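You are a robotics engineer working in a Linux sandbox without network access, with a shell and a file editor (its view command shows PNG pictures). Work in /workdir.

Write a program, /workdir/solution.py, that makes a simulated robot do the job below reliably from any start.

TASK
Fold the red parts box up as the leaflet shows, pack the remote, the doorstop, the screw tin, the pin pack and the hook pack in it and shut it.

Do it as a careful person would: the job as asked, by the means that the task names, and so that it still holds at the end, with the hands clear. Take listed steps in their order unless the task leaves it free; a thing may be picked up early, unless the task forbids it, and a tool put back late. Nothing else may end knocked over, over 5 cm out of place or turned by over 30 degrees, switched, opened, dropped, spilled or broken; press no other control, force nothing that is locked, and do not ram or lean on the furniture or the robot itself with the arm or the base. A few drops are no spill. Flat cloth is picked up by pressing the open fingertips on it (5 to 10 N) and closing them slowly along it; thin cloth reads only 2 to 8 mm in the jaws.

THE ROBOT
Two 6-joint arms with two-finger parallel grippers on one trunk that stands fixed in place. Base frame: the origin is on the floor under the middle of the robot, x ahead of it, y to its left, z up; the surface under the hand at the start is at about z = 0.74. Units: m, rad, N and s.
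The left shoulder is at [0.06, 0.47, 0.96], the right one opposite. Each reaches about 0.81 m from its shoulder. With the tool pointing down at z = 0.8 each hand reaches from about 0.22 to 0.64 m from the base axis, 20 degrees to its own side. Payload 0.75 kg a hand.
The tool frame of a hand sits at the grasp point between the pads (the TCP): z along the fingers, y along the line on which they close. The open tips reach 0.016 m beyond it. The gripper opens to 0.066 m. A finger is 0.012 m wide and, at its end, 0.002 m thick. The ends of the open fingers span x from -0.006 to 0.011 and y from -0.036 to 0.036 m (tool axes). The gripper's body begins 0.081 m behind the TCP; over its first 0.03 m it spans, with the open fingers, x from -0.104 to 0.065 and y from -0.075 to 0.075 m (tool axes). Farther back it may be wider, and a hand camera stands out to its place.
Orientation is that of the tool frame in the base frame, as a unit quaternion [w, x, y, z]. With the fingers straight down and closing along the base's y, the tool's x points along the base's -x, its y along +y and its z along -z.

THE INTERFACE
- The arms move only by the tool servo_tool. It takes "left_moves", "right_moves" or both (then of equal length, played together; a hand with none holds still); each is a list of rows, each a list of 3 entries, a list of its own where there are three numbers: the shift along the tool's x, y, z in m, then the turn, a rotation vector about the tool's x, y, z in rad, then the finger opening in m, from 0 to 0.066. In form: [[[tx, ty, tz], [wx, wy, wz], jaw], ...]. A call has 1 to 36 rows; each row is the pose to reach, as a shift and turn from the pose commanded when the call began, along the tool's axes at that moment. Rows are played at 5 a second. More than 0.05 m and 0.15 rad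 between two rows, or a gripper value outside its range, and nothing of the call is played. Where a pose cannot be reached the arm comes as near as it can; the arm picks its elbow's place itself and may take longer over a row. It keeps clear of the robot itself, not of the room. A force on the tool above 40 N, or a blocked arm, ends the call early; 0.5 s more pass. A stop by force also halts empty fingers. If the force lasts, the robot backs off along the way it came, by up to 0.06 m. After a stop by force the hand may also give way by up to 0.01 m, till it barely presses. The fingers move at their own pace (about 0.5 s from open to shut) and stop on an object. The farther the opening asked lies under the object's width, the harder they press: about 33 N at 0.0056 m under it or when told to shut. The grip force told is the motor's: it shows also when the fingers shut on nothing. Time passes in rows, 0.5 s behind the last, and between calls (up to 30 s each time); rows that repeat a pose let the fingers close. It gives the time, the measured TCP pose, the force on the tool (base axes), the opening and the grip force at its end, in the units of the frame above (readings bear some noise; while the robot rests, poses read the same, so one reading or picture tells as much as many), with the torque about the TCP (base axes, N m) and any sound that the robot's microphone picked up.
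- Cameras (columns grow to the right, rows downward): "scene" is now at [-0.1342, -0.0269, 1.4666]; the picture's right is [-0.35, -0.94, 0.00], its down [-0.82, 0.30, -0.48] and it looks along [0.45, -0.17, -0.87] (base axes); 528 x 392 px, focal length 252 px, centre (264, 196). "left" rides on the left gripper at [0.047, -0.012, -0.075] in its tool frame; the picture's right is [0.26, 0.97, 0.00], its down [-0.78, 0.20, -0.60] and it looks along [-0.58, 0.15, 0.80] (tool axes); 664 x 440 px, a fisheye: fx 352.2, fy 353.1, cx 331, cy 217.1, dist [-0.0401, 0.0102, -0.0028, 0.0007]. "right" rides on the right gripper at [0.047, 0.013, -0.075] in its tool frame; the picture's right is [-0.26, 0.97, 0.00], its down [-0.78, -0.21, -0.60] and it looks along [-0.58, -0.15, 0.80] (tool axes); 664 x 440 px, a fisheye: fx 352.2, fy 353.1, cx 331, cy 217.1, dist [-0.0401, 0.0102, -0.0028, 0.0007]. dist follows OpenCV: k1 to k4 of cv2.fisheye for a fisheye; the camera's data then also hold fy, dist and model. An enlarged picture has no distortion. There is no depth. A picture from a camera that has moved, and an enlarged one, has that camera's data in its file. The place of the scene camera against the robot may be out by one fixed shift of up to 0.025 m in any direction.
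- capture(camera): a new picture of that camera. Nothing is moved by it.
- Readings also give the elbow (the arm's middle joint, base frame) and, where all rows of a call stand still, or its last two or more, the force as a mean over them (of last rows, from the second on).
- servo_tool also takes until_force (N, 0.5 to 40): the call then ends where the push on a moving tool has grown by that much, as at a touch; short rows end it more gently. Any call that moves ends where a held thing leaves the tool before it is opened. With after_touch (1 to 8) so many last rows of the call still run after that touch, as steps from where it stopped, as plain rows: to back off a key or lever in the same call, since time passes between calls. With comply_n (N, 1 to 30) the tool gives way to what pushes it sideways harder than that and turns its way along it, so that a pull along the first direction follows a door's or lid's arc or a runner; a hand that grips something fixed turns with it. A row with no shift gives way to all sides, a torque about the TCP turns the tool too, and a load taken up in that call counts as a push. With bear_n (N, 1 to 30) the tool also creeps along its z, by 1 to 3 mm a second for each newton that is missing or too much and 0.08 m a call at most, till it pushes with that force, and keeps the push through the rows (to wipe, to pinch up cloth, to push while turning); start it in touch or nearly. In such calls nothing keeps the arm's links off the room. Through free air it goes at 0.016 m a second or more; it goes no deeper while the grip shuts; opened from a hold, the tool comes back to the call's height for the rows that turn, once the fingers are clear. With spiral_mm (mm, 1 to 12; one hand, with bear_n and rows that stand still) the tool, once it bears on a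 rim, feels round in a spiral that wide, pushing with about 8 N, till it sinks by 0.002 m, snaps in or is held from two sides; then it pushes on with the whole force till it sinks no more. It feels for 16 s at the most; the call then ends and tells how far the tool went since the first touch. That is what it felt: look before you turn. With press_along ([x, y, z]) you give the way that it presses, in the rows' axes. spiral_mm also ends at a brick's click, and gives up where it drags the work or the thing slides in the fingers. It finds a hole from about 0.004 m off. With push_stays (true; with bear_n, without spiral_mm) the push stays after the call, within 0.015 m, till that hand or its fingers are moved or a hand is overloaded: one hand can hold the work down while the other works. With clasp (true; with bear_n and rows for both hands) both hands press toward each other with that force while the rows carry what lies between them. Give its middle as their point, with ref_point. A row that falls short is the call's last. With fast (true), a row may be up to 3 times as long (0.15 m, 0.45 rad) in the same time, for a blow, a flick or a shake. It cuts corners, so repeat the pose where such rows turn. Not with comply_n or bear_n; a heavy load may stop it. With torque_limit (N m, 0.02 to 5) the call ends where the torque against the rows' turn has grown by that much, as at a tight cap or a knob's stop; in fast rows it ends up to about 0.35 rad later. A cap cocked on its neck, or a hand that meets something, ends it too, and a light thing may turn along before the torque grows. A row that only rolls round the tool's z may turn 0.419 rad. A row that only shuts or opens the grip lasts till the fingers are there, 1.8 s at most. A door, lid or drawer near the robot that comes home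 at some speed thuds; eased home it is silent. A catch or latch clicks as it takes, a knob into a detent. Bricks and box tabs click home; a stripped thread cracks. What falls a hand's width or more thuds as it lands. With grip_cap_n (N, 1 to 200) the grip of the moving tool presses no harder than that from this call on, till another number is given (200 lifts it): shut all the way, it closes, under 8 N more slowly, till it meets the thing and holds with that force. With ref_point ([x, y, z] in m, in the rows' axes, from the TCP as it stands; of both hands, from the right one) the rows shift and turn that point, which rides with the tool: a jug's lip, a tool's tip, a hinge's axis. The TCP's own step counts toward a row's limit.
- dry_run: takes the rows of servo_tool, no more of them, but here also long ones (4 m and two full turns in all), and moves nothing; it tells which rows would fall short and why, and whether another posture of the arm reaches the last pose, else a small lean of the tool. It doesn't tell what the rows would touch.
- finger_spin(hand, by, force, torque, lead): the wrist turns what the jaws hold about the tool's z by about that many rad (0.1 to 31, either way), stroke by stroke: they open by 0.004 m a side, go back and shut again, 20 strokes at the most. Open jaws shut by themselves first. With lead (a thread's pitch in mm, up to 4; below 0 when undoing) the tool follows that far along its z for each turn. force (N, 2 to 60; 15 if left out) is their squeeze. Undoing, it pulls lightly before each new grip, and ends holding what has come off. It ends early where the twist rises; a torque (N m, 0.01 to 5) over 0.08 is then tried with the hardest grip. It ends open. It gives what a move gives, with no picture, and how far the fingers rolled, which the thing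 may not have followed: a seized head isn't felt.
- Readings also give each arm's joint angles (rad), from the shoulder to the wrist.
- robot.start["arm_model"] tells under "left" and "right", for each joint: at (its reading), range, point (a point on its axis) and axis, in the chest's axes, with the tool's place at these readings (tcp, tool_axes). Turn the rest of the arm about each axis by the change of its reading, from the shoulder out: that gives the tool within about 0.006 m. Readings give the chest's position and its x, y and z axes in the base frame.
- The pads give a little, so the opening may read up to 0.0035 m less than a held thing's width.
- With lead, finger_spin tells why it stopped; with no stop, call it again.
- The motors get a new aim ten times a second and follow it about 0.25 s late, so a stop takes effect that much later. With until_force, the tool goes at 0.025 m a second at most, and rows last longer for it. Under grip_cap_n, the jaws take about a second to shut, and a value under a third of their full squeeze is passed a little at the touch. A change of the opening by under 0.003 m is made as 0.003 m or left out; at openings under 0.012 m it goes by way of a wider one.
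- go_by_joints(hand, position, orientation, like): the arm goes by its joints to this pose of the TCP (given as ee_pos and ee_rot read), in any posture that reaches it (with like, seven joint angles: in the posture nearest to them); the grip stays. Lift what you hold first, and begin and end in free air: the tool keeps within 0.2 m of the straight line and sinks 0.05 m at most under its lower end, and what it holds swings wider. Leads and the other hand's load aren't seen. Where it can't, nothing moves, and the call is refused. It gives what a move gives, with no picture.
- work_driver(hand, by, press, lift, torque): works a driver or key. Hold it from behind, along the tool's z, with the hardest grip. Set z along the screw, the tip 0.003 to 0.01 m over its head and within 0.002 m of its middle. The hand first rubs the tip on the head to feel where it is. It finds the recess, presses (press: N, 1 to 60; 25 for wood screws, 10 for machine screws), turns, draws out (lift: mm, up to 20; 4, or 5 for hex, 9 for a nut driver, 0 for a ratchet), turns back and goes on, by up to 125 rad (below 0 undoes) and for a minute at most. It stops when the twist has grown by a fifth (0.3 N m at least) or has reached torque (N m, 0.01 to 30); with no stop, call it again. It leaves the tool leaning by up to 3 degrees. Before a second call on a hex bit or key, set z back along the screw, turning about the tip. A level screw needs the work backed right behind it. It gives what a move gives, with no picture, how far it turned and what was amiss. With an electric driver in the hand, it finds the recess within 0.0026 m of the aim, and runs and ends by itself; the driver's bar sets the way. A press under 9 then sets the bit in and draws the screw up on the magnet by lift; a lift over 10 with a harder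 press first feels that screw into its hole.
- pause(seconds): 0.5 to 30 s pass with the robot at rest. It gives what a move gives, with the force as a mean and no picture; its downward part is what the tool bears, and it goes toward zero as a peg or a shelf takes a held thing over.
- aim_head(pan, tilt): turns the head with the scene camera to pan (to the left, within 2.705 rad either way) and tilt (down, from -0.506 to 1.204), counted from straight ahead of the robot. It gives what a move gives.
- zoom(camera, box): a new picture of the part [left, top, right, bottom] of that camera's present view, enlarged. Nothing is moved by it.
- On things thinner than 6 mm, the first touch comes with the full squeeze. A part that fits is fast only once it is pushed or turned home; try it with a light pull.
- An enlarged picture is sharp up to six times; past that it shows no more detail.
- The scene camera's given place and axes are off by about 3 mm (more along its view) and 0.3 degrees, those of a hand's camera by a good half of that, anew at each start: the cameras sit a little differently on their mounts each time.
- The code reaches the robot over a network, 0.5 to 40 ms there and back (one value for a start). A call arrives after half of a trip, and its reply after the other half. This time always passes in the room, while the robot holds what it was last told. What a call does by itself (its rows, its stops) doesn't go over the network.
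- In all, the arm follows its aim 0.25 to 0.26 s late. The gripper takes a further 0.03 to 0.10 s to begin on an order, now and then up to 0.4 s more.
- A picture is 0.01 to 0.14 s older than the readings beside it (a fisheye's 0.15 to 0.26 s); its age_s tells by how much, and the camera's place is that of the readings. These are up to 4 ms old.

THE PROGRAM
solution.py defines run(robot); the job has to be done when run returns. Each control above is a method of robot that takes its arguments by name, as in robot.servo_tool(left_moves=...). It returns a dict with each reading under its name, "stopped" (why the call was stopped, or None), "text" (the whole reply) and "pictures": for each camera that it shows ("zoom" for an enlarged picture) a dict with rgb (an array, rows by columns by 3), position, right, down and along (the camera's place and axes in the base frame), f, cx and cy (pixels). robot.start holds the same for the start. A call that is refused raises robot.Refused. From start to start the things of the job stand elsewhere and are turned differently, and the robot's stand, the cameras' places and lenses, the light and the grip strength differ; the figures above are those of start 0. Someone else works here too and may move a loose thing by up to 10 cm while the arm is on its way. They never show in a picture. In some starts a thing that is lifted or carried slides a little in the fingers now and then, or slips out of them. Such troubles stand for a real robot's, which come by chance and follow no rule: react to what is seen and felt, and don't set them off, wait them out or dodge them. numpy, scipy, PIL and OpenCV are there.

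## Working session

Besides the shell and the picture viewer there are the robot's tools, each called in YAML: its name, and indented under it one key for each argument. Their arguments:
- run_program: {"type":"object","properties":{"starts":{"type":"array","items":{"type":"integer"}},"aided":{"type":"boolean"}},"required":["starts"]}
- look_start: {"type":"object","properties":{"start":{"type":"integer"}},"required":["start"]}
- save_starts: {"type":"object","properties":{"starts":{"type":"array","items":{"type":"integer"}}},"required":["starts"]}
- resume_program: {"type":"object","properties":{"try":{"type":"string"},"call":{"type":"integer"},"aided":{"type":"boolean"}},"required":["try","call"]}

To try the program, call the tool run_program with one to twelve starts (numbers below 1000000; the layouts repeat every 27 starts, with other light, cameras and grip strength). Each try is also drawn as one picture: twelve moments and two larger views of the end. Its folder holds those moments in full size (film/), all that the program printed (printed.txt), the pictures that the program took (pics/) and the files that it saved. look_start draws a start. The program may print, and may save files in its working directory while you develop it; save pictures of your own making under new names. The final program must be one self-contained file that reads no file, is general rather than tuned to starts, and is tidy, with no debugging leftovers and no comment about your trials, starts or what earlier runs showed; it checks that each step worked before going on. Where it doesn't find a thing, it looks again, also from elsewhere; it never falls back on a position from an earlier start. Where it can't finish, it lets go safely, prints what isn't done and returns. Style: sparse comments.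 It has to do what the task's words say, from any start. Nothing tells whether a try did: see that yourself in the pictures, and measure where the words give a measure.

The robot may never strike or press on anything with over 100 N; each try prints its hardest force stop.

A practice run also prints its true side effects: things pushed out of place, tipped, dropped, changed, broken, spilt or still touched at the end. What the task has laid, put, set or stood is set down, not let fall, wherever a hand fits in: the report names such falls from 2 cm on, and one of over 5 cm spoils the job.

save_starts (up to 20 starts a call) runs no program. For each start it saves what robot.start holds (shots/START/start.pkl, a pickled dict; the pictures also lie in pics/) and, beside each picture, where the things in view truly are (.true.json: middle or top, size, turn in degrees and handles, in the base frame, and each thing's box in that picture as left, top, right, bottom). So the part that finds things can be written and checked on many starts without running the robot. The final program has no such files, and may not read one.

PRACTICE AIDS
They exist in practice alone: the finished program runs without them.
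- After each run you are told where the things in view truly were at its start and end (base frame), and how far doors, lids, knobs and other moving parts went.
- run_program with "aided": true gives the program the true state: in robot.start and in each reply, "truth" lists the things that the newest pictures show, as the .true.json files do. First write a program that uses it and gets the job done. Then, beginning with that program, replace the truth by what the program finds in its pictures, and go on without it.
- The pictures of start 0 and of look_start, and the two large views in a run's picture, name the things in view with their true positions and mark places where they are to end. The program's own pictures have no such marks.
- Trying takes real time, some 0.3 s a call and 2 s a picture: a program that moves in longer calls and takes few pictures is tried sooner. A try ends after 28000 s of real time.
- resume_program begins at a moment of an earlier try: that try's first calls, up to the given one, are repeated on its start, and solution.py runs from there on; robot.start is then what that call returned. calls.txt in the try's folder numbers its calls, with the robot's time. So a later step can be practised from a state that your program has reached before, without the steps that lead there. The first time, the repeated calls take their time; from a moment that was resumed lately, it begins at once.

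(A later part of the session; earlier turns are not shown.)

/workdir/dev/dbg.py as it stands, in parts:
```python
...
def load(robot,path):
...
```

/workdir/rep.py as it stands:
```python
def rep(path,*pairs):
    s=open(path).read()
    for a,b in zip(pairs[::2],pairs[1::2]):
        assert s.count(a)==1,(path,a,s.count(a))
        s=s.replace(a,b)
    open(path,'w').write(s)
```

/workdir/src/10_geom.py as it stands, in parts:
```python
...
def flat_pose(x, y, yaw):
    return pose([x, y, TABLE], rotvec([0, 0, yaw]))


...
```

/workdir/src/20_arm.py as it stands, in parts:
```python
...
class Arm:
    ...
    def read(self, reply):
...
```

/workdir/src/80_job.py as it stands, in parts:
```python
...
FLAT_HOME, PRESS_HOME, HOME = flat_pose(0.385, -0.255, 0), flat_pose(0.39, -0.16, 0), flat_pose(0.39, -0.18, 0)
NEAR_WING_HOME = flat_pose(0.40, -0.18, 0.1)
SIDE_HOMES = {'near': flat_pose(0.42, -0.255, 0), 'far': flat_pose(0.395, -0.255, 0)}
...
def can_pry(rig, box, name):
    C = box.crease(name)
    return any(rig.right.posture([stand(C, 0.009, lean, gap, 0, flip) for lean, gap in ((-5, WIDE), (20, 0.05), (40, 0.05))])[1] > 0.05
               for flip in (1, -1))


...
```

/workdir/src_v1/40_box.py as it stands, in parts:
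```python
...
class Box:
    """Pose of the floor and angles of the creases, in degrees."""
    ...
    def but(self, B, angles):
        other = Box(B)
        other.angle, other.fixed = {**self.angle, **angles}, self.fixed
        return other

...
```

```bash
cd /workdir; cat src/65_pack.py src/70_lid.py; cat dev/dbg.py go.sh sumry.py dev/e34.py dev/full.py
```

```text
SLOTS = {'remote': (0.056, -0.004), 'doorstop': (0, 0.022), 'screw tin': (0, -0.053), 'pin pack': (-0.055, 0.034),
         'hook pack': (-0.055, -0.04)}
CELL, MAP_CORNER = 0.004, np.array([0.1, -0.7])
MAP = table_grid(CELL, x=(MAP_CORNER[0], 0.9), y=(MAP_CORNER[1], 0.6))
PINCH = np.array([0.004, 0, TIP - 0.004])


def cells(X):
    i = np.clip(np.round((X[..., :2] - MAP_CORNER) / CELL).astype(int), 0, np.array(MAP.shape[:2]) - 1)
    return i[..., 0], i[..., 1]


def disc(radius):
    n = int(round(radius / CELL))
    return (np.hypot(*np.mgrid[-n:n + 1, -n:n + 1]) < n + 0.3).astype(np.uint8)


def solid(name, z=1):
    """Points that fill a thing's footprint, at its top or bottom."""
    length, width, height = SIZES[name]
    X = np.mgrid[-length / 2:length / 2:36j, -width / 2:width / 2:16j, :1].reshape(3, -1).T + EZ * height * z
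    return X[norm(X[:, :2], axis=1) < width / 2 + 0.001] if name == 'screw tin' else X


def heights_of(X):
    heights = np.zeros(MAP.shape[:2], np.float32)
    np.maximum.at(heights, cells(X), X[:, 2] - TABLE)
    return heights


def strangers(view, box, things):
    """How high everything else on the table may stand, from what hides the table in the picture."""
    rgb, _, saturation = balanced(view)
    light, frames = rgb.max(2), box.frames()
    other = ((saturation > 0.13) | (light < 0.55) | (abs(light / cv2.GaussianBlur(light, (0, 0), 2.5) - 1) > 0.05)).astype(np.uint8)
    ours = [apply(M, np.r_[solid(name), solid(name, 0)]) for name, M in things.items()]
    ours += [apply(frames[name], np.insert(PANELS[name][3], 2, 0, axis=1)) for name in NAMES]
    for X in ours:
        uv = view.project(np.concatenate([X + step for step in ring(0.012, 0, 8)]))
        cv2.fillConvexPoly(other, cv2.convexHull(uv.astype(np.int32)), 0)
    other = cv2.morphologyEx(other, cv2.MORPH_CLOSE, cv2.getStructuringElement(cv2.MORPH_ELLIPSE, (17, 17)))
    levels = []
    for z in np.arange(0, 0.2, 0.01):
        uv = (view.project(MAP + EZ * z) - 0.5).astype(np.float32)
        levels.append(cv2.remap(other, uv[..., 0], uv[..., 1], cv2.INTER_NEAREST))
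    tall = 0.01 * np.cumprod([cv2.erode(level, disc(0.016)) for level in levels], axis=0).sum(0).astype(np.float32)
    low = cv2.morphologyEx(levels[0] & levels[1], cv2.MORPH_OPEN, disc(0.008))
    return np.maximum(cv2.dilate(tall, disc(0.02)), 0.03 * low)


def hand_points(jaw):
    fingers = [[0.004 + x * (0.005 + 0.33 * min(back, 0.05)), side * (jaw / 2 + 0.001 + y * (0.002 + 0.3 * back)), TIP - back]
               for back in np.arange(0, 0.1, 0.006) for x in (-1, 0, 1) for y in (0, 1) for side in (-1, 1)]
    parts = [np.mgrid[-0.04:0.04:7j, -0.08:0.08:13j, -0.11:-0.08:2j], np.mgrid[-0.11:0.07:15j, -0.03:0.03:5j, -0.12:-0.075:3j],
             np.mgrid[-0.05:0.05:5j, -0.05:0.05:5j, -0.24:-0.12:5j]]
    return np.concatenate([fingers] + [part.reshape(3, -1).T for part in parts])


class Clutter:
    """Heights on the table of what must not be touched, and of the things that may be nudged."""

    def __init__(self, others, box, things, but):
        frames = box.frames()
        card = np.concatenate([apply(frames[name], RIM_AT[RIM_PANEL == k]) for k, name in enumerate(NAMES)])
        self.firm = np.maximum(others, cv2.morphologyEx(heights_of(card[card[:, 2] > TABLE + 0.01]), cv2.MORPH_CLOSE, disc(CELL)))
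        rest = [apply(M, solid(name)) for name, M in things.items() if name != but]
        self.loose = heights_of(np.concatenate(rest + [np.zeros((0, 3))]))

    def hits(self, X):
        i, z = cells(X), X[..., 2] - TABLE
        return 4 * (self.firm[i] > np.maximum(z, 0)).sum() + (self.loose[i] > np.maximum(z, 0)).sum() + 4 * (z < -0.002).sum()


def within_reach(arm, M):
    """A quick test by the wrist's distance from the shoulder."""
    upper, fore, hand = (norm(b - a) for a, b in zip(arm.points[[1, 2, 4]], [*arm.points[[2, 4]], arm.home[:3, 3]]))
    return norm(M[:3, 3] - hand * M[:3, 2] - arm.points[1]) < upper + fore


def grasps(arm, name, T, clutter, tilts, slopes=(0,), skews=(0,)):
    """(cost, pose, opening) of the ways to take the thing at T, cheapest first."""
    width, found = SIZES[name][1], []
    middle = apply(T, [0.012 * (name == 'doorstop'), 0, 0])
    spins, skews = (range(0, 360, 15), (0,)) if name == 'screw tin' else ((0, 180), skews)
    for spin, tilt, slope, twist in itertools.product(spins, tilts, slopes, skews):
        R = T[:3, :3] @ turn(EZ, spin + twist) @ turn(EX, slope) @ turn(EY, -tilt) @ DOWN
        height = 0.008 + 0.002 * abs(sind(tilt)) + width / 2 * abs(sind(slope)) - 0.002 * (slope != 0)
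        M = pose(middle + EZ * height - R @ PINCH, R)
        if within_reach(arm, M):
            least = width / cosd(twist) + 0.01 * abs(sind(twist)) + SIZES[name][2] * abs(sind(slope))
            cost, jaw = min((0.3 * clutter.hits(apply(M, hand_points(jaw))) + 0.01 / max(jaw - least, 0.001), jaw)
                            for jaw in np.minimum(least + np.array([0.024, 0.016, 0.01]), OPEN))
            found.append((cost + (tilt / 30) ** 2 + (slope / 9) ** 2 + (twist / 15) ** 2, M, jaw))
    return sorted(found, key=lambda grasp: grasp[0])


def hover_over(M):
    return lifted(M @ pose([0, 0, -0.03]), 0.025)


def carry_way(name, T, G, goal, clutter):
    """The hand's lowest clear way from the grasp G on the thing at T to where the thing lies at goal."""
    end = goal @ inv(T) @ G
    X = np.r_[hand_points(SIZES[name][1]), apply(inv(G) @ T, solid(name, 0)[::7] * 1.2)]
    X = apply(G, X)
    for height in np.arange(0.015, 0.16, 0.01):
        line = between(lifted(G, height), lifted(end, height), 0.015, 0.15)
        if not any(clutter.hits(apply(M @ inv(G), X) - EZ * 0.012) for M in line):
            break
    return [G, lifted(G, height), lifted(end, height), end]


def feasible(arm, way):
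    q, ease = arm.posture([lifted(hover_over(way[0]), 0.09), hover_over(way[0])] + way + [lifted(way[-1], 0.09)])
    return q if ease > 0.03 else None


def into_box(arm, box, name, T, clutter):
    """A plan for one hand to carry the thing to its place in the box."""
    slot, width = box.B @ pose([*SLOTS[name], CARD]), SIZES[name][1]
    for cost, G, jaw in grasps(arm, name, T, clutter, (0, 10, 18, -10))[:16]:
        for spin in sorted((90, -90), key=lambda spin: -G[:3, 1] @ slot[:3, :3] @ turn(EZ, spin) @ EY):
            twist = yaw_of(G @ pose(R=DOWN)) - yaw_of(T) if name == 'screw tin' else 0
            goal = slot @ pose(R=turn(EZ, spin - np.degrees(twist)))
            end = apply(goal @ inv(T) @ G, hand_points(width))
            if cost < 4 and not (clutter.firm[cells(end)] > np.maximum(end[:, 2] - TABLE, 0.01) + 0.006).any():
                way = carry_way(name, T, G, goal, clutter)
                q = feasible(arm, way)
                if q is not None:
                    return arm, q, jaw, way, goal


def to_relay(arm, other, name, T, clutter, limit):
    """A plan for one hand to set the thing down where the other one reaches it."""
    options = [g for g in grasps(arm, name, T, clutter, (0, 10, 18, 26, 32, 38, -10), (0, 8, 15, -8, -15), (0, 12, 24, -12, -24))
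               if g[0] < limit]
    spots = sorted(square(np.array([0.35, 0.01, TABLE]), 0.1, 0.02), key=lambda p: norm(p[:2] - [0.33, 0]))
    room = np.r_[solid(name, 0)[::5] * [1, 1.9, 1], solid(name, 0)[::5] * [1 + 0.03 / SIZES[name][0], 1, 1]]
    for cost, G, jaw in [g for g in options if feasible(arm, [g[1]]) is not None][:4]:
        swing = np.arctan2(*(spots[0] - arm.points[0])[1::-1]) - np.arctan2(*(T[:3, 3] - arm.points[0])[1::-1])
        for p, more in itertools.product(spots, (0, 25, -25, 50, -50, 90, -90)):
            goal = pose(p, turn(EZ, np.degrees(swing) + more) @ T[:3, :3])
            end = goal @ inv(T) @ G
            if (p[0] > 0.29 and norm((p - other.points[0])[:2]) < 0.575 and within_reach(arm, end)
                    and not clutter.hits(np.r_[apply(goal, room), apply(end, hand_points(jaw))])):
                way = carry_way(name, T, G, goal, clutter)
                q = feasible(arm, way)
                if q is not None:
                    print('   relay cost', round(cost, 1), 'jaw', jaw)  # dbg
                    return arm, q, jaw, way, goal


def fetch(rig, name, T, plan, trust):
    """Take the thing at T and set it down as planned. False if it is not there or is lost on the way."""
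    arm, q, jaw, (G, up, over, end), _ = plan
    hover = hover_over(G)
    rig.travel(arm, lifted(hover, 0.09), q)
    rig.move(arm, [(hover, OPEN), hover, hover], grip_cap_n=200)
    seen, score = fit_thing(rig.hand_view(arm), name, T, 0.015, yaw_of(T) + np.radians([-6, -3, 0, 3, 6]))
    print('   hand sees', name, round(score, 2), np.round((seen - T)[:3, 3] * 1000, 1), np.degrees(wrap(yaw_of(seen) - yaw_of(T))).round(1), 'z', np.round(G[:3, 2], 2))  # dbg
    if score < 0.55 and not trust:
        rig.move(arm, [lifted(hover, 0.09)], step=0.025)
        return False
    if score > 0.55:
        G, up = (pose(seen[:3, 3] - T[:3, 3]) @ M for M in (G, up))
    try:
        rig.move(arm, [(lifted(G, 0.025), jaw)] * 2)
        rig.settle(arm, 0.0015, 2)
        rig.move(arm, [G, G], step=0.008)
        rig.settle(arm, 0.002, 1)
        show(rig, arm, 'down')  # dbg
        rig.move(arm, [(G, 0)] * 8, grip_cap_n=9)
        show(rig, arm, 'grip')  # dbg
        held = arm.width
        if not 0.012 < held < jaw - 0.003:
            raise Stopped('nothing is held')
        rig.move(arm, [up], step=0.008, carrying=True)
        rig.move(arm, [over, lifted(end, 0.028)], carrying=True)
        rig.settle(arm, 0.0015, 2)
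        rig.move(arm, [lifted(end, -0.001)] * 3, step=0.007, carrying=True)
        show(rig, arm, 'set');truth_of(rig, name)  # dbg
        rig.move(arm, [(arm.goal, min(held + 0.009, OPEN))] * 5, grip_cap_n=200)
        done = True
    except Stopped:
        rig.move(arm, [(arm.goal, min(max(arm.width, SIZES[name][1]) + 0.008, OPEN))] * 4, grip_cap_n=200)
        done = False
    rig.move(arm, [lifted(arm.goal, 0.03)], step=0.01)
    rig.move(arm, [lifted(arm.goal, 0.06)], step=0.025)
    return done


def is_packed(box, name, M):
    X = apply(inv(box.B) @ M, solid(name))
    return abs(X[:, 0]).max() < 0.092 and -0.092 < X[:, 1].min() and X[:, 1].max() < 0.076


def pack(rig, box):
    things, missed = {}, {}
    for _ in range(24):
        for arm in rig.arms:
            park(rig, arm)
        locate(rig, box)
        shelf, inside = rig.zoom(SHELF), apply(box.B, [[x, y, CARD] for x in (-0.16, 0.16) for y in (-0.2, 0.12)])
        views = [(rig.zoom(inside), inside), (shelf, SHELF)]
        things = {name: find_thing(rig, box, name, views, things.get(name)) for name in SIZES}
        things = {name: M for name, M in things.items() if M is not None}
        others = strangers(shelf, box, things)
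        todo = [name for name, M in things.items() if not is_packed(box, name, M)]
        if not todo:
            return [name for name in SIZES if name not in things]
        for limit, name in itertools.product((5, 12), todo):
            T, clutter = things[name], Clutter(others, box, things, name)
            plan = (into_box(rig.right, box, name, T, clutter) or to_relay(rig.left, rig.right, name, T, clutter, limit)
                    or to_relay(rig.right, rig.right, name, T, clutter, limit))
            if plan:
                break
        else:
            raise Failed('no way to take ' + ', '.join(todo))
        print('PLAN', name, plan[0].name)  # dbg
        if fetch(rig, name, T, plan, name in missed and norm(missed[name] - T[:3, 3]) < 0.004):
            things[name] = plan[-1]
        else:
            missed[name] = T[:3, 3]


def hold_box(rig, box):
    """The left hand takes the near wall and keeps the box down."""
    arm, M = rig.left, wall_grip(box, 'near', 0.035, 1, 0.022)
    p, across = apply(M, [0.003, 0, TIP]), box.B[:3, 0]
    for tilt in (15, 22, 29, 36, 43):
        grips = [tips_at(p, turn(across, -tilt) @ M[:3, :3] @ turn(EZ, spin)) for spin in (0, 180)]
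        grip = min(grips, key=lambda G: G[:3, 0] @ box.B[:3, 1])
        q, ease = arm.posture([lifted(grip, 0.07), lifted(grip, -0.03)])
        if ease > 0.03:
            break
    arrive(rig, arm, box, lifted(grip, 0.07), q)
    rig.move(arm, [(lifted(grip, 0.035), 0.025), grip], grip_cap_n=200)
    rig.move(arm, [(grip, 0)] * 4 + [(grip, 0, pushing(grip, p, -15 * EZ))] * 2)


def on_panel(box, name, point, **angles):
    return apply(box.but(box.B, angles).frames()[name], point)


def raise_lid(rig, box):
    """While the left hand holds the box, carry the lid up by its far wing, which may turn between the pads."""
    hold_box(rig, box)
    arm, across, angles = rig.right, box.B[:3, 0], np.linspace(box.angle['back'], 90, 16)
    ways = [[tips_at(on_panel(box, 'far wing', [WING + 0.024, -0.24, CARD / 2], back=a),
                     turn(across, -0.55 * a) @ axes(-EZ, flip * across)) for a in angles] for flip in (1, -1)]
    way, q = easiest(arm, [(way, [lifted(way[0], 0.08)] + way[::3]) for way in ways])
    rig.travel(arm, lifted(way[0], 0.08), q)
    rig.move(arm, [(lifted(way[0], 0.03), 0.03), way[0]], grip_cap_n=200)
    rig.move(arm, [(way[0], 0)] * 5, grip_cap_n=15)
    rig.move(arm, way)
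    rig.pause(5)
    rig.move(arm, [M for M, a in zip(way, angles) if a > 35][::-1])
    withdraw(rig, arm, 0.03)
    withdraw(rig, rig.left, 0.025)
    clear_hands(rig)


def behind_lid(box, back, lid, depth=-0.003):
    """The open right fingertips on the lid's outside."""
    p = on_panel(box, 'lid', [0.01, -FLAP + np.interp(back + lid, [90, 150], [0.025, 0.05]), depth], back=back, lid=lid)
    return tips_at(p, turn(box.B[:3, 0], np.interp(back + lid, [90, 170], [50, 30])) @ axes(-EZ, box.B[:3, 0]))


def from_front(box, p, tilt=55):
    return tips_at(p, turn(box.B[:3, 0], -tilt) @ axes(-EZ, box.B[:3, 1]))


def lower_lid(rig, box, target):
    """The left fingertips stop the box from sliding while the right ones push the lid over; they stay on it."""
    left, right = rig.arms
    back, lid, ahead = box.angle['back'], box.angle['lid'], box.B[:3, 1]
    stop = from_front(box, apply(box.B, [0, FRONT + 0.005, 0.036]))
    before = pose(0.04 * ahead) @ stop
    arrive(rig, left, box, lifted(before, 0.07), left.posture([before, stop])[0])
    rig.move(left, [(before, 0.003), stop], grip_cap_n=200)
    stages = [(a, lid) for a in np.linspace(back, 90, int((90 - back) / 9) + 1)]
    stages += [(90, a) for a in np.linspace(lid, target, int(abs(target - lid) / 7) + 2)[1:]]
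    way, start = [behind_lid(box, *stage) for stage in stages], behind_lid(box, back, lid, -0.03)
    away = pose(-0.04 * ahead) @ start
    rig.travel(right, lifted(away, 0.07), right.posture([away] + way)[0])
    rig.move(right, [(away, 0.05), start], grip_cap_n=200)
    rig.move(right, way + way[-1:] * 10)
    show(rig, right, 'pushed', box.B);look(rig, box.B, (0, 0, .06), .16)  # dbg
    rig.move(left, [pose(0.06 * ahead) @ stop, pose(0.07 * ahead + 0.08 * EZ) @ stop])


def tuck_flap(rig, box, bend):
    """One left finger keeps the lid down while the other bends the flap in, against the right hand, and leads it into the box."""
    left, right = rig.arms
    lid, flap = 68, box.angle['flap']
    lower_lid(rig, box, lid + 2)
    box.angle['back'] = 90
    locate(rig, box, {'lid': (lid - 6, lid + 6), 'flap': (flap - 4, flap + 12)}, ['back'])
    save(rig, 'held', box=box.__dict__)  # dbg
    along, ahead, flap = box.B[:3, 0], box.B[:3, 1], box.angle['flap']
    backing = apply(box.B, [0, -FRONT - CARD / 2, 0.04])
    R = turn(along, 35) @ axes(-EZ, along)
    behind = pose(backing - R @ [0.009 if R[2, 0] > 0 else -0.001, 0, TIP], R)

    def on_flap(lid, flap, force=0., off=0.):
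        p = on_panel(box, 'flap', [0, -FLAP - 0.026, -0.001 - off], back=90, lid=lid, flap=flap)
        gap = np.interp(flap, [65, 90], [0.04, 0.031])
        M = from_front(box, p, np.interp(flap, [65, 105], [28, 42])) @ pose([0, -gap / 2, 0])
        return M, gap - GAP, pushing(M, p, force * unit(backing + 0.012 * EZ - p))

    def bear(start, end):
        stages = [*np.linspace(start, end, 4)[1:], end]
        rig.move_both([on_flap(*stage) for stage in stages],
                      [(behind, 0.05, pushing(behind, backing, stage[2] * ahead)) for stage in stages])
        return (left.where() - left.goal - right.where() + right.goal)[:3, 3] @ ahead

    rig.move(left, [on_flap(lid, flap, 0, 0.025), on_flap(lid, flap, 0, 0.008)])
    rig.settle(left)
    rig.move(left, [on_flap(lid, flap)] * 2, step=0.004)
    rig.move(right, [lifted(right.goal, 0.025), pose(0.06 * EZ - 0.03 * ahead) @ behind, pose(-0.025 * ahead) @ behind])
    rig.move(right, [behind] * 2, step=0.006)
    more, stage = 0, (lid, flap, 0)
    for lid, angle in [(lid, a) for a in np.linspace(flap, bend, 5)[1:]] + [(a, bend) for a in (lid, 72, 76, 79)]:
        last, stage = stage, (lid, angle, np.clip(0.09 * (angle - flap) + more, 0, 12))
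        too_wide = bear(last, stage)
        more += 300 * (too_wide - 0.001)
        print('   tuck', np.round(stage, 1), round(too_wide * 1000, 1), np.round((left.where() - left.goal)[:3, 3] * 1000, 1), end='');look(rig, box.B, (0, 0, .06), .12)  # dbg
    bear(stage, (lid, 92, 0))
    box.angle.update(back=90, lid=lid + 1, flap=max(flap, 0.58 * bend))
    show(rig, left, 'eased', box.B);look(rig, box.B, (0, 0, .06), .12)  # dbg
    rig.move(right, [pose(-0.02 * ahead) @ behind, pose(0.06 * EZ - 0.02 * ahead) @ behind, behind_lid(box, 90, lid, -0.025)])
    rig.move(right, [behind_lid(box, 90, lid + 2)] * 2, step=0.005)
    show(rig, right, 'on lid', box.B);look(rig, box.B, (0, 0, .06), .12)  # dbg
    rig.move(left, [left.goal @ pose([0, 0, -0.05]), pose(0.05 * ahead + 0.1 * EZ) @ left.goal])


def press_lid(rig, box):
    """Press the lid home, step by step as long as it gives way."""
    arm, back, lid = rig.right, box.angle['back'], box.angle['lid']
    if norm(arm.goal[:3, 3] - behind_lid(box, back, lid)[:3, 3]) > 0.03:
        above = behind_lid(box, back, lid, -0.06)
        arrive(rig, arm, box, above, arm.posture([above, behind_lid(box, 90, 90)])[0])
        rig.move(arm, [(behind_lid(box, back, lid, -0.01), 0.05)], grip_cap_n=200)
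    for t in np.linspace(0, 1, 5)[1:]:
        M = behind_lid(box, back + t * (90 - back), lid + t * (90 - lid))
        rig.move(arm, [(M, 0.05, pushing(M, M[:3, 3], -3 * EZ))] * 2, step=0.005)
        show(rig, arm, 'press', box.B);look(rig, box.B, (0, 0, .06), .12)  # dbg
        if (arm.where() - M)[2, 3] > 0.009:
            break
    rig.pause(3)
    rig.move(arm, [lifted(arm.goal, 0.02), lifted(arm.goal, 0.08)], step=0.01)
    clear_hands(rig)
    rig.pause(5)


import pickle, json, os
np.set_printoptions(precision=4, suppress=True, linewidth=200)
def show(rig,arm,tag='',B=None):
    M=arm.where();G=arm.goal;p=apply(M,EZ*TIP);g=apply(G,EZ*TIP)
    if B is not None: p=apply(inv(B),p);g=apply(inv(B),g)
    s=[k+': '+str(v) for k,v in rig.reply.items() if 'sound' in k or 'heard' in k]
    print(f"{tag:8s} t={rig.clock:.0f} {arm.name[0]} tip",np.round(p*1000,1),'off',np.round((p-g)*1000,1),'rot',np.round(np.degrees(logrot(M[:3,:3]@G[:3,:3].T)),1),'F',arm.force,'w',arm.width,arm.squeeze,*s)
def truth(r,B=None):
    o=[]
    for t in r.get('truth',[]):
        if t['name']=='red parts box': o.append(f"box {t['centre']} yaw {t['yaw']} tilt {t['tilt']}")
        elif 'now' in t and 'red parts' in t['name']: o.append(f"{t['name'][14:]}={t['now']:.0f}") if abs(t['now'])>.4 else 0
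    print('   TRUTH','; '.join(o))
class Counting:
    def __init__(s,robot,n=0): s._r=robot;s.n=n;s.start=robot.start;s.Refused=robot.Refused
    def __getattr__(s,k):
        if k.startswith('_'): raise AttributeError(k)
        f=getattr(s._r,k)
        def g(**kw):
            s.n+=1;r=f(**kw);s.zooms=s.__dict__.get('zooms',0)+(k=='zoom')
            if k in('servo_tool','go_by_joints'):
                h=kw.get('hand') or ('left' if 'left_moves' in kw else 'right');w,x,y,z=r[h+'_ee_rot'];Rm=Rotation.from_quat([x,y,z,w]).as_matrix()
                open('trace.txt','a').write(f"{s.n} t={r['clock']:.0f} {k[:5]} {h[0]} n={len(kw.get(h+'_moves',[]))} p={np.round(np.array(r[h+'_ee_pos'])*1000)} z={np.round(Rm[:,2],2)} w={r[h+'_grip_width']} {r[h+'_finger_force']} F={r[h+'_ft_force']} | {tstr(r)}\n")
            if r.get('stopped'): print('STOP',s.n,k,r['stopped'])
            for l in r.get('text','').split('\n'):
                if k in('servo_tool','go_by_joints','pause') and not l.startswith(('clock','left_','right_','chest','head pan','right joints allow','left joints allow','stops so far','stopped in')): print('NOTE',s.n,l,[x for x in r if not x.startswith(('clock','left','right','chest','head','text','truth','pictures','stopped'))])
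            return r
        return g
def _enc(o):
    if isinstance(o,Arm): return ('ARM',dict(o.__dict__))
    return o
def save(rig,name,**extra):
    d={k:v for k,v in rig.__dict__.items() if k not in('robot','left','right','arms','wide','last')}
    w=dict(rig.wide.__dict__);w.pop('arm',None)
    pickle.dump((rig.robot.n,d,[dict(a.__dict__) for a in rig.arms],w,rig.robot.start,extra),open(f'ck_{name}.pkl','wb'))
    print('CHECKPOINT',name,'call',rig.robot.n)
def load(robot,path):
    n,d,arms,w,start,extra=pickle.load(open(path,'rb'))
    robot=Counting(robot,n);robot.start=start
    rig=Rig.__new__(Rig);rig.clicks=0;rig.__dict__.update(d);rig.robot=robot;rig.arms=[]
    for a in arms:
        A=Arm.__new__(Arm);A.push=NO_PUSH;A.__dict__.update(a);rig.arms.append(A)
    rig.left,rig.right=rig.arms
    rig.wide=View.__new__(View);rig.wide.__dict__.update(w)
    return rig,extra
def look(rig,B,c=(0,0,0),r=0.13):
    z=rig.zoom(apply(B,np.array(c)+np.array([[r,r,0],[-r,-r,0],[r,-r,0],[-r,r,0]])));print('      ',tstr(rig.last));return z
def resume(robot,path,n=None):
    rig,ex=load(robot,'/workdir/runs/'+path);box=Box(None);box.__dict__.update(ex['box'])
    if n:
        rig.robot.n=n;rig.ask('pause',seconds=.5)
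        for a in rig.arms:
            a.jaw=min(a.width,OPEN);a.restart();M=pose(PARKED[a.name],DOWN);rig.travel(a,M,a.posture([M])[0])
    return rig,box
def go_on(rig,box,*steps):
    try:
        for step in steps:
            step(rig,box);save(rig,step.__name__,box=box.__dict__)
    except Failed as why: print('GIVEN UP',why)
    clear_hands(rig)
def tipat(p,R,y=0): return pose(np.asarray(p)-R@[0.0025,y,TIP],R)
def peek(rig,arm,side=-1,half=60):
    """zoom of the hand camera on a fingertip"""
    v=rig.hand_view(arm) if not hasattr(arm,'tipuv') else None
    if v is not None: arm.mount0=v.mount;arm.tipuv=(v.f,v.c,v.k)
    V=View.__new__(View);V.f,V.c,V.k=arm.tipuv;V.M=arm.mount0
    uv=V.project(np.array([.0025,side*(arm.width/2+.0015),TIP]))
    r=rig.robot.zoom(camera=arm.name,box=[int(uv[0]-half*1.5),int(uv[1]-half),int(uv[0]+half*1.5),int(uv[1]+half)]);truth(r)
TN={'right side':'near','left side':'far','front wall':'front','wall top':'top','inner wall':'inner','back wall':'back','lid':'lid','lid flap':'flap','right lid wing':'near wing','left lid wing':'far wing'}
for a,b in(('right','near'),('left','far')):
    for e_ in('front','back'): TN[f'{a} {e_} ear']=f'{b} {e_} ear'
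def angs(r): return {TN[t['name'][14:]]:t['now'] for t in r.get('truth',[]) if 'now' in t and t['name'][14:] in TN}
QUIET=[]
def tstr(r):
    b=[f"{t['centre']} {t['yaw']-180 if t['yaw']>0 else t['yaw']+180:.0f}/{t['tilt']}" for t in r.get('truth',[]) if t['name']=='red parts box']
    return ' '.join(b)+' '+' '.join(f"{''.join(w[0] for w in k.split()) if ' ' in k else k}={v:.0f}" for k,v in sorted(angs(r).items()) if abs(v)>.5 and k not in QUIET)
def S(rig,arm,C,tag,flip=1):
    p=apply(inv(C)@arm.where(),[.0025,-flip*(arm.width+GAP)/2,TIP]);d=np.degrees(logrot(arm.where()[:3,:3]@arm.goal[:3,:3].T))@C[:3,:3]
    print(f"{tag:22s} anchor",np.round(p*1000,1),'rot',np.round(d,1),'Fz',arm.force[2],'w',arm.width,arm.squeeze,'|',tstr(rig.reply))
def true_box(rig,box,lid=False):
    look_at=apply(box.B,[[.16,.2,0],[-.16,-.37,0],[.16,-.37,0],[-.16,.2,0]])
    if lid: rig.zoom(apply(box.B,[[.14,-.2,0],[-.14,-.37,0],[.14,-.37,0],[-.14,-.2,0]]));box.angle.update(angs(rig.last))
    rig.zoom(look_at);r=rig.last;box.angle.update(angs(r))
    P=[];Q=[]
    for t in r['truth']:
        n=TN.get(t['name'][14:])
        if t['name']=='red parts box': P.append([0,0]);Q.append(t['centre'][:2]);yaw=np.radians(t['yaw']-180)
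        elif n in('near','far','front','back'): P.append(PANELS[n][1][:2]);Q.append(t['pivot'][:2])
    P,Q=np.array(P),np.array(Q)
    if len(P)>2:
        a,b=P-P.mean(0),Q-Q.mean(0);yaw=np.arctan2((a[:,0]*b[:,1]-a[:,1]*b[:,0]).sum(),(a*b).sum())
    c=Q.mean(0)-rotvec([0,0,yaw])[:2,:2]@P.mean(0)
    T=flat_pose(*c,yaw)
    if not hasattr(rig,'true_off'): rig.true_off=box.B@inv(T)
    box.B=rig.true_off@T;return box
def astr(box): return f"{np.round(box.B[:2,3],3)} {np.degrees(yaw_of(box.B)):.1f} "+' '.join(f"{''.join(w[0] for w in k.split()) if ' ' in k else k}={v:.0f}" for k,v in box.angle.items() if abs(v)>.5 and k not in box.fixed)
def truth_of(rig,name):
    for t in rig.reply.get('truth',[]):
        if t['name']==name: print('   TRUE',name,t['centre'],t['yaw'],t['tilt'])

def note(rig,box,unknown):
    T=[t for t in rig.last.get('truth',[]) if t['name']=='red parts box']
    with open('locates.pkl','ab') as f: pickle.dump(dict(zoom=rig.robot.zooms,n=rig.robot.n,B=box.B,angle=dict(box.angle),fixed=set(box.fixed),unknown=unknown,shift=rig.scene_shift,T=T,TA=angs(rig.last)),f)
#!/bin/bash
cd /workdir; cat src/*.py dev/dbg.py dev/$1.py > solution.py; python3 -m py_compile solution.py
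import sys,re,glob
# compact log of a run: steps, stops, locate scores
for d in sys.argv[1:]:
  for p in sorted(glob.glob(f'/workdir/runs/{d}*/printed.txt')):
    print('=====',p.split('/')[-2]);out=[]
    for l in open(p):
        l=l.rstrip()
        if l.startswith('STEP'):
            m=re.match(r'STEP the (.*) is not (.*) (\d+) t=(\d+)',l);out.append(f'\n{m[4]}s {m[1]}/{m[2]}#{m[3]}' if m else l)
        elif 'stopped' in l and not l.startswith(('NOTE','STOP')): out.append('['+l.split('stopped:')[1].strip()[:60]+']')
        elif l.startswith('STOP') and 'left the tool' not in l: out.append('[STOP '+l[5:90]+']')
        elif l.startswith('NOTE') and 'reach' in l: out.append('[reach]')
        elif l.startswith(('Given','GIVEN','Trace','PLAN','CHECKPOINT')) or 'Error' in l: out.append('\n'+l.replace('CHECKPOINT','CK')[:120])
        elif 'locate' in l:
            m=re.match(r'\s*locate (\S+) \[\s*(\S+)\s+(\S+)\s*\] (\S+) (.*)\| T (.*)',l)
            if not m: continue
            e=dict(x.split('=') for x in m[5].split());t=dict(x.split('=') for x in m[6].split() if '=' in x)
            bad=[f'{k}={e[k]}(T{t[k]})' for k in e if k in t and abs(float(e[k])-float(t[k]))>4]
            out.append(m[1]+(' '+','.join(bad) if bad else ''))
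    print(' '.join(out))
def run(robot):
    rig,box=resume(robot,'062_start4/ck_raised.pkl')
    QUIET.extend(['front','inner','top','near front ear','far front ear','near back ear','far back ear','near','far'])
    go_on(rig,box,shut_box)
    look(rig,box.B,(0,0,.03),.13)
```

```bash
cd /workdir; cat /tmp/pre.py; cat rep.py; ls runs | tail -12; cat > /tmp/c1.py <<'EOF'
exec(open('/tmp/pre.py').read())
for path in ['069_start0/ck_fold_ears.pkl','069_start7/ck_lock_front.pkl','069_start6/ck_survey.pkl','068_start2/ck_survey.pkl']:
    try: rig,ex=load(Dummy,'/workdir/runs/'+path)
    except Exception as e: print(path,e);continue
    box=Box(None);box.__dict__.update(ex['box'])
    print(path)
    for yaw in (0,0.1,0.2):
      print(yaw,[ (x,can_pry(rig,box.but(flat_pose(x,-0.18,yaw),{'back':0,'lid':0}),'near wing'),) for x in (0.39,0.40,0.41,0.42,0.43)])
    print('farwing',[ (x,can_pry(rig,box.but(flat_pose(x,-0.18,0),{'back':0,'lid':0}),'far wing'),) for x in (0.37,0.39,0.40,0.41,0.42,0.43)])
EOF
python3 /tmp/c1.py
```

```text
import glob
src=''.join(open(f).read() for f in sorted(glob.glob('/workdir/src/*.py')))+open('/workdir/dev/dbg.py').read()
exec(src)
class Dummy:
    start=None;Refused=Exception
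def trail(arm,way):
    q,e=arm.posture(way);print('ease',round(float(e),2))
    for M in way:
        q,m=arm.solve(M,q);print('  ',np.round(M[:3,3],3),np.round(q,2),round(m,4))
def rep(path,*pairs):
    s=open(path).read()
    for a,b in zip(pairs[::2],pairs[1::2]):
        assert s.count(a)==1,(path,a,s.count(a))
        s=s.replace(a,b)
    open(path,'w').write(s)
063_start4
064_start4
065_start4
066_start4
067_start4
068_start0
068_start2
068_start6
068_start7
069_start0
069_start6
069_start7
069_start0/ck_fold_ears.pkl
0 [(0.39, False), (0.4, False), (0.41, False), (0.42, True), (0.43, True)]
0.1 [(0.39, False), (0.4, True), (0.41, True), (0.42, True), (0.43, True)]
0.2 [(0.39, True), (0.4, True), (0.41, True), (0.42, True), (0.43, True)]
farwing [(0.37, False), (0.39, False), (0.4, False), (0.41, False), (0.42, False), (0.43, False)]
069_start7/ck_lock_front.pkl
0 [(0.39, True), (0.4, True), (0.41, True), (0.42, True), (0.43, True)]
0.1 [(0.39, True), (0.4, True), (0.41, True), (0.42, True), (0.43, True)]
0.2 [(0.39, True), (0.4, True), (0.41, True), (0.42, True), (0.43, True)]
farwing [(0.37, False), (0.39, False), (0.4, False), (0.41, False), (0.42, False), (0.43, False)]
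069_start6/ck_survey.pkl
0 [(0.39, True), (0.4, True), (0.41, True), (0.42, True), (0.43, True)]
0.1 [(0.39, True), (0.4, True), (0.41, True), (0.42, True), (0.43, True)]
0.2 [(0.39, True), (0.4, True), (0.41, True), (0.42, True), (0.43, True)]
farwing [(0.37, False), (0.39, False), (0.4, False), (0.41, False), (0.42, False), (0.43, False)]
068_start2/ck_survey.pkl
0 [(0.39, False), (0.4, False), (0.41, True), (0.42, True), (0.43, True)]
0.1 [(0.39, True), (0.4, True), (0.41, True), (0.42, True), (0.43, True)]
0.2 [(0.39, True), (0.4, True), (0.41, True), (0.42, True), (0.43, True)]
farwing [(0.37, False), (0.39, False), (0.4, False), (0.41, False), (0.42, False), (0.43, False)]
```

```bash
cd /workdir; python3 - <<'EOF'
from rep import rep
rep('src/80_job.py','NEAR_WING_HOME = flat_pose(0.40, -0.18, 0.1)','NEAR_WING_HOME = flat_pose(0.412, -0.18, 0.1)')
EOF
./go.sh full
```

```text
(no output)
```

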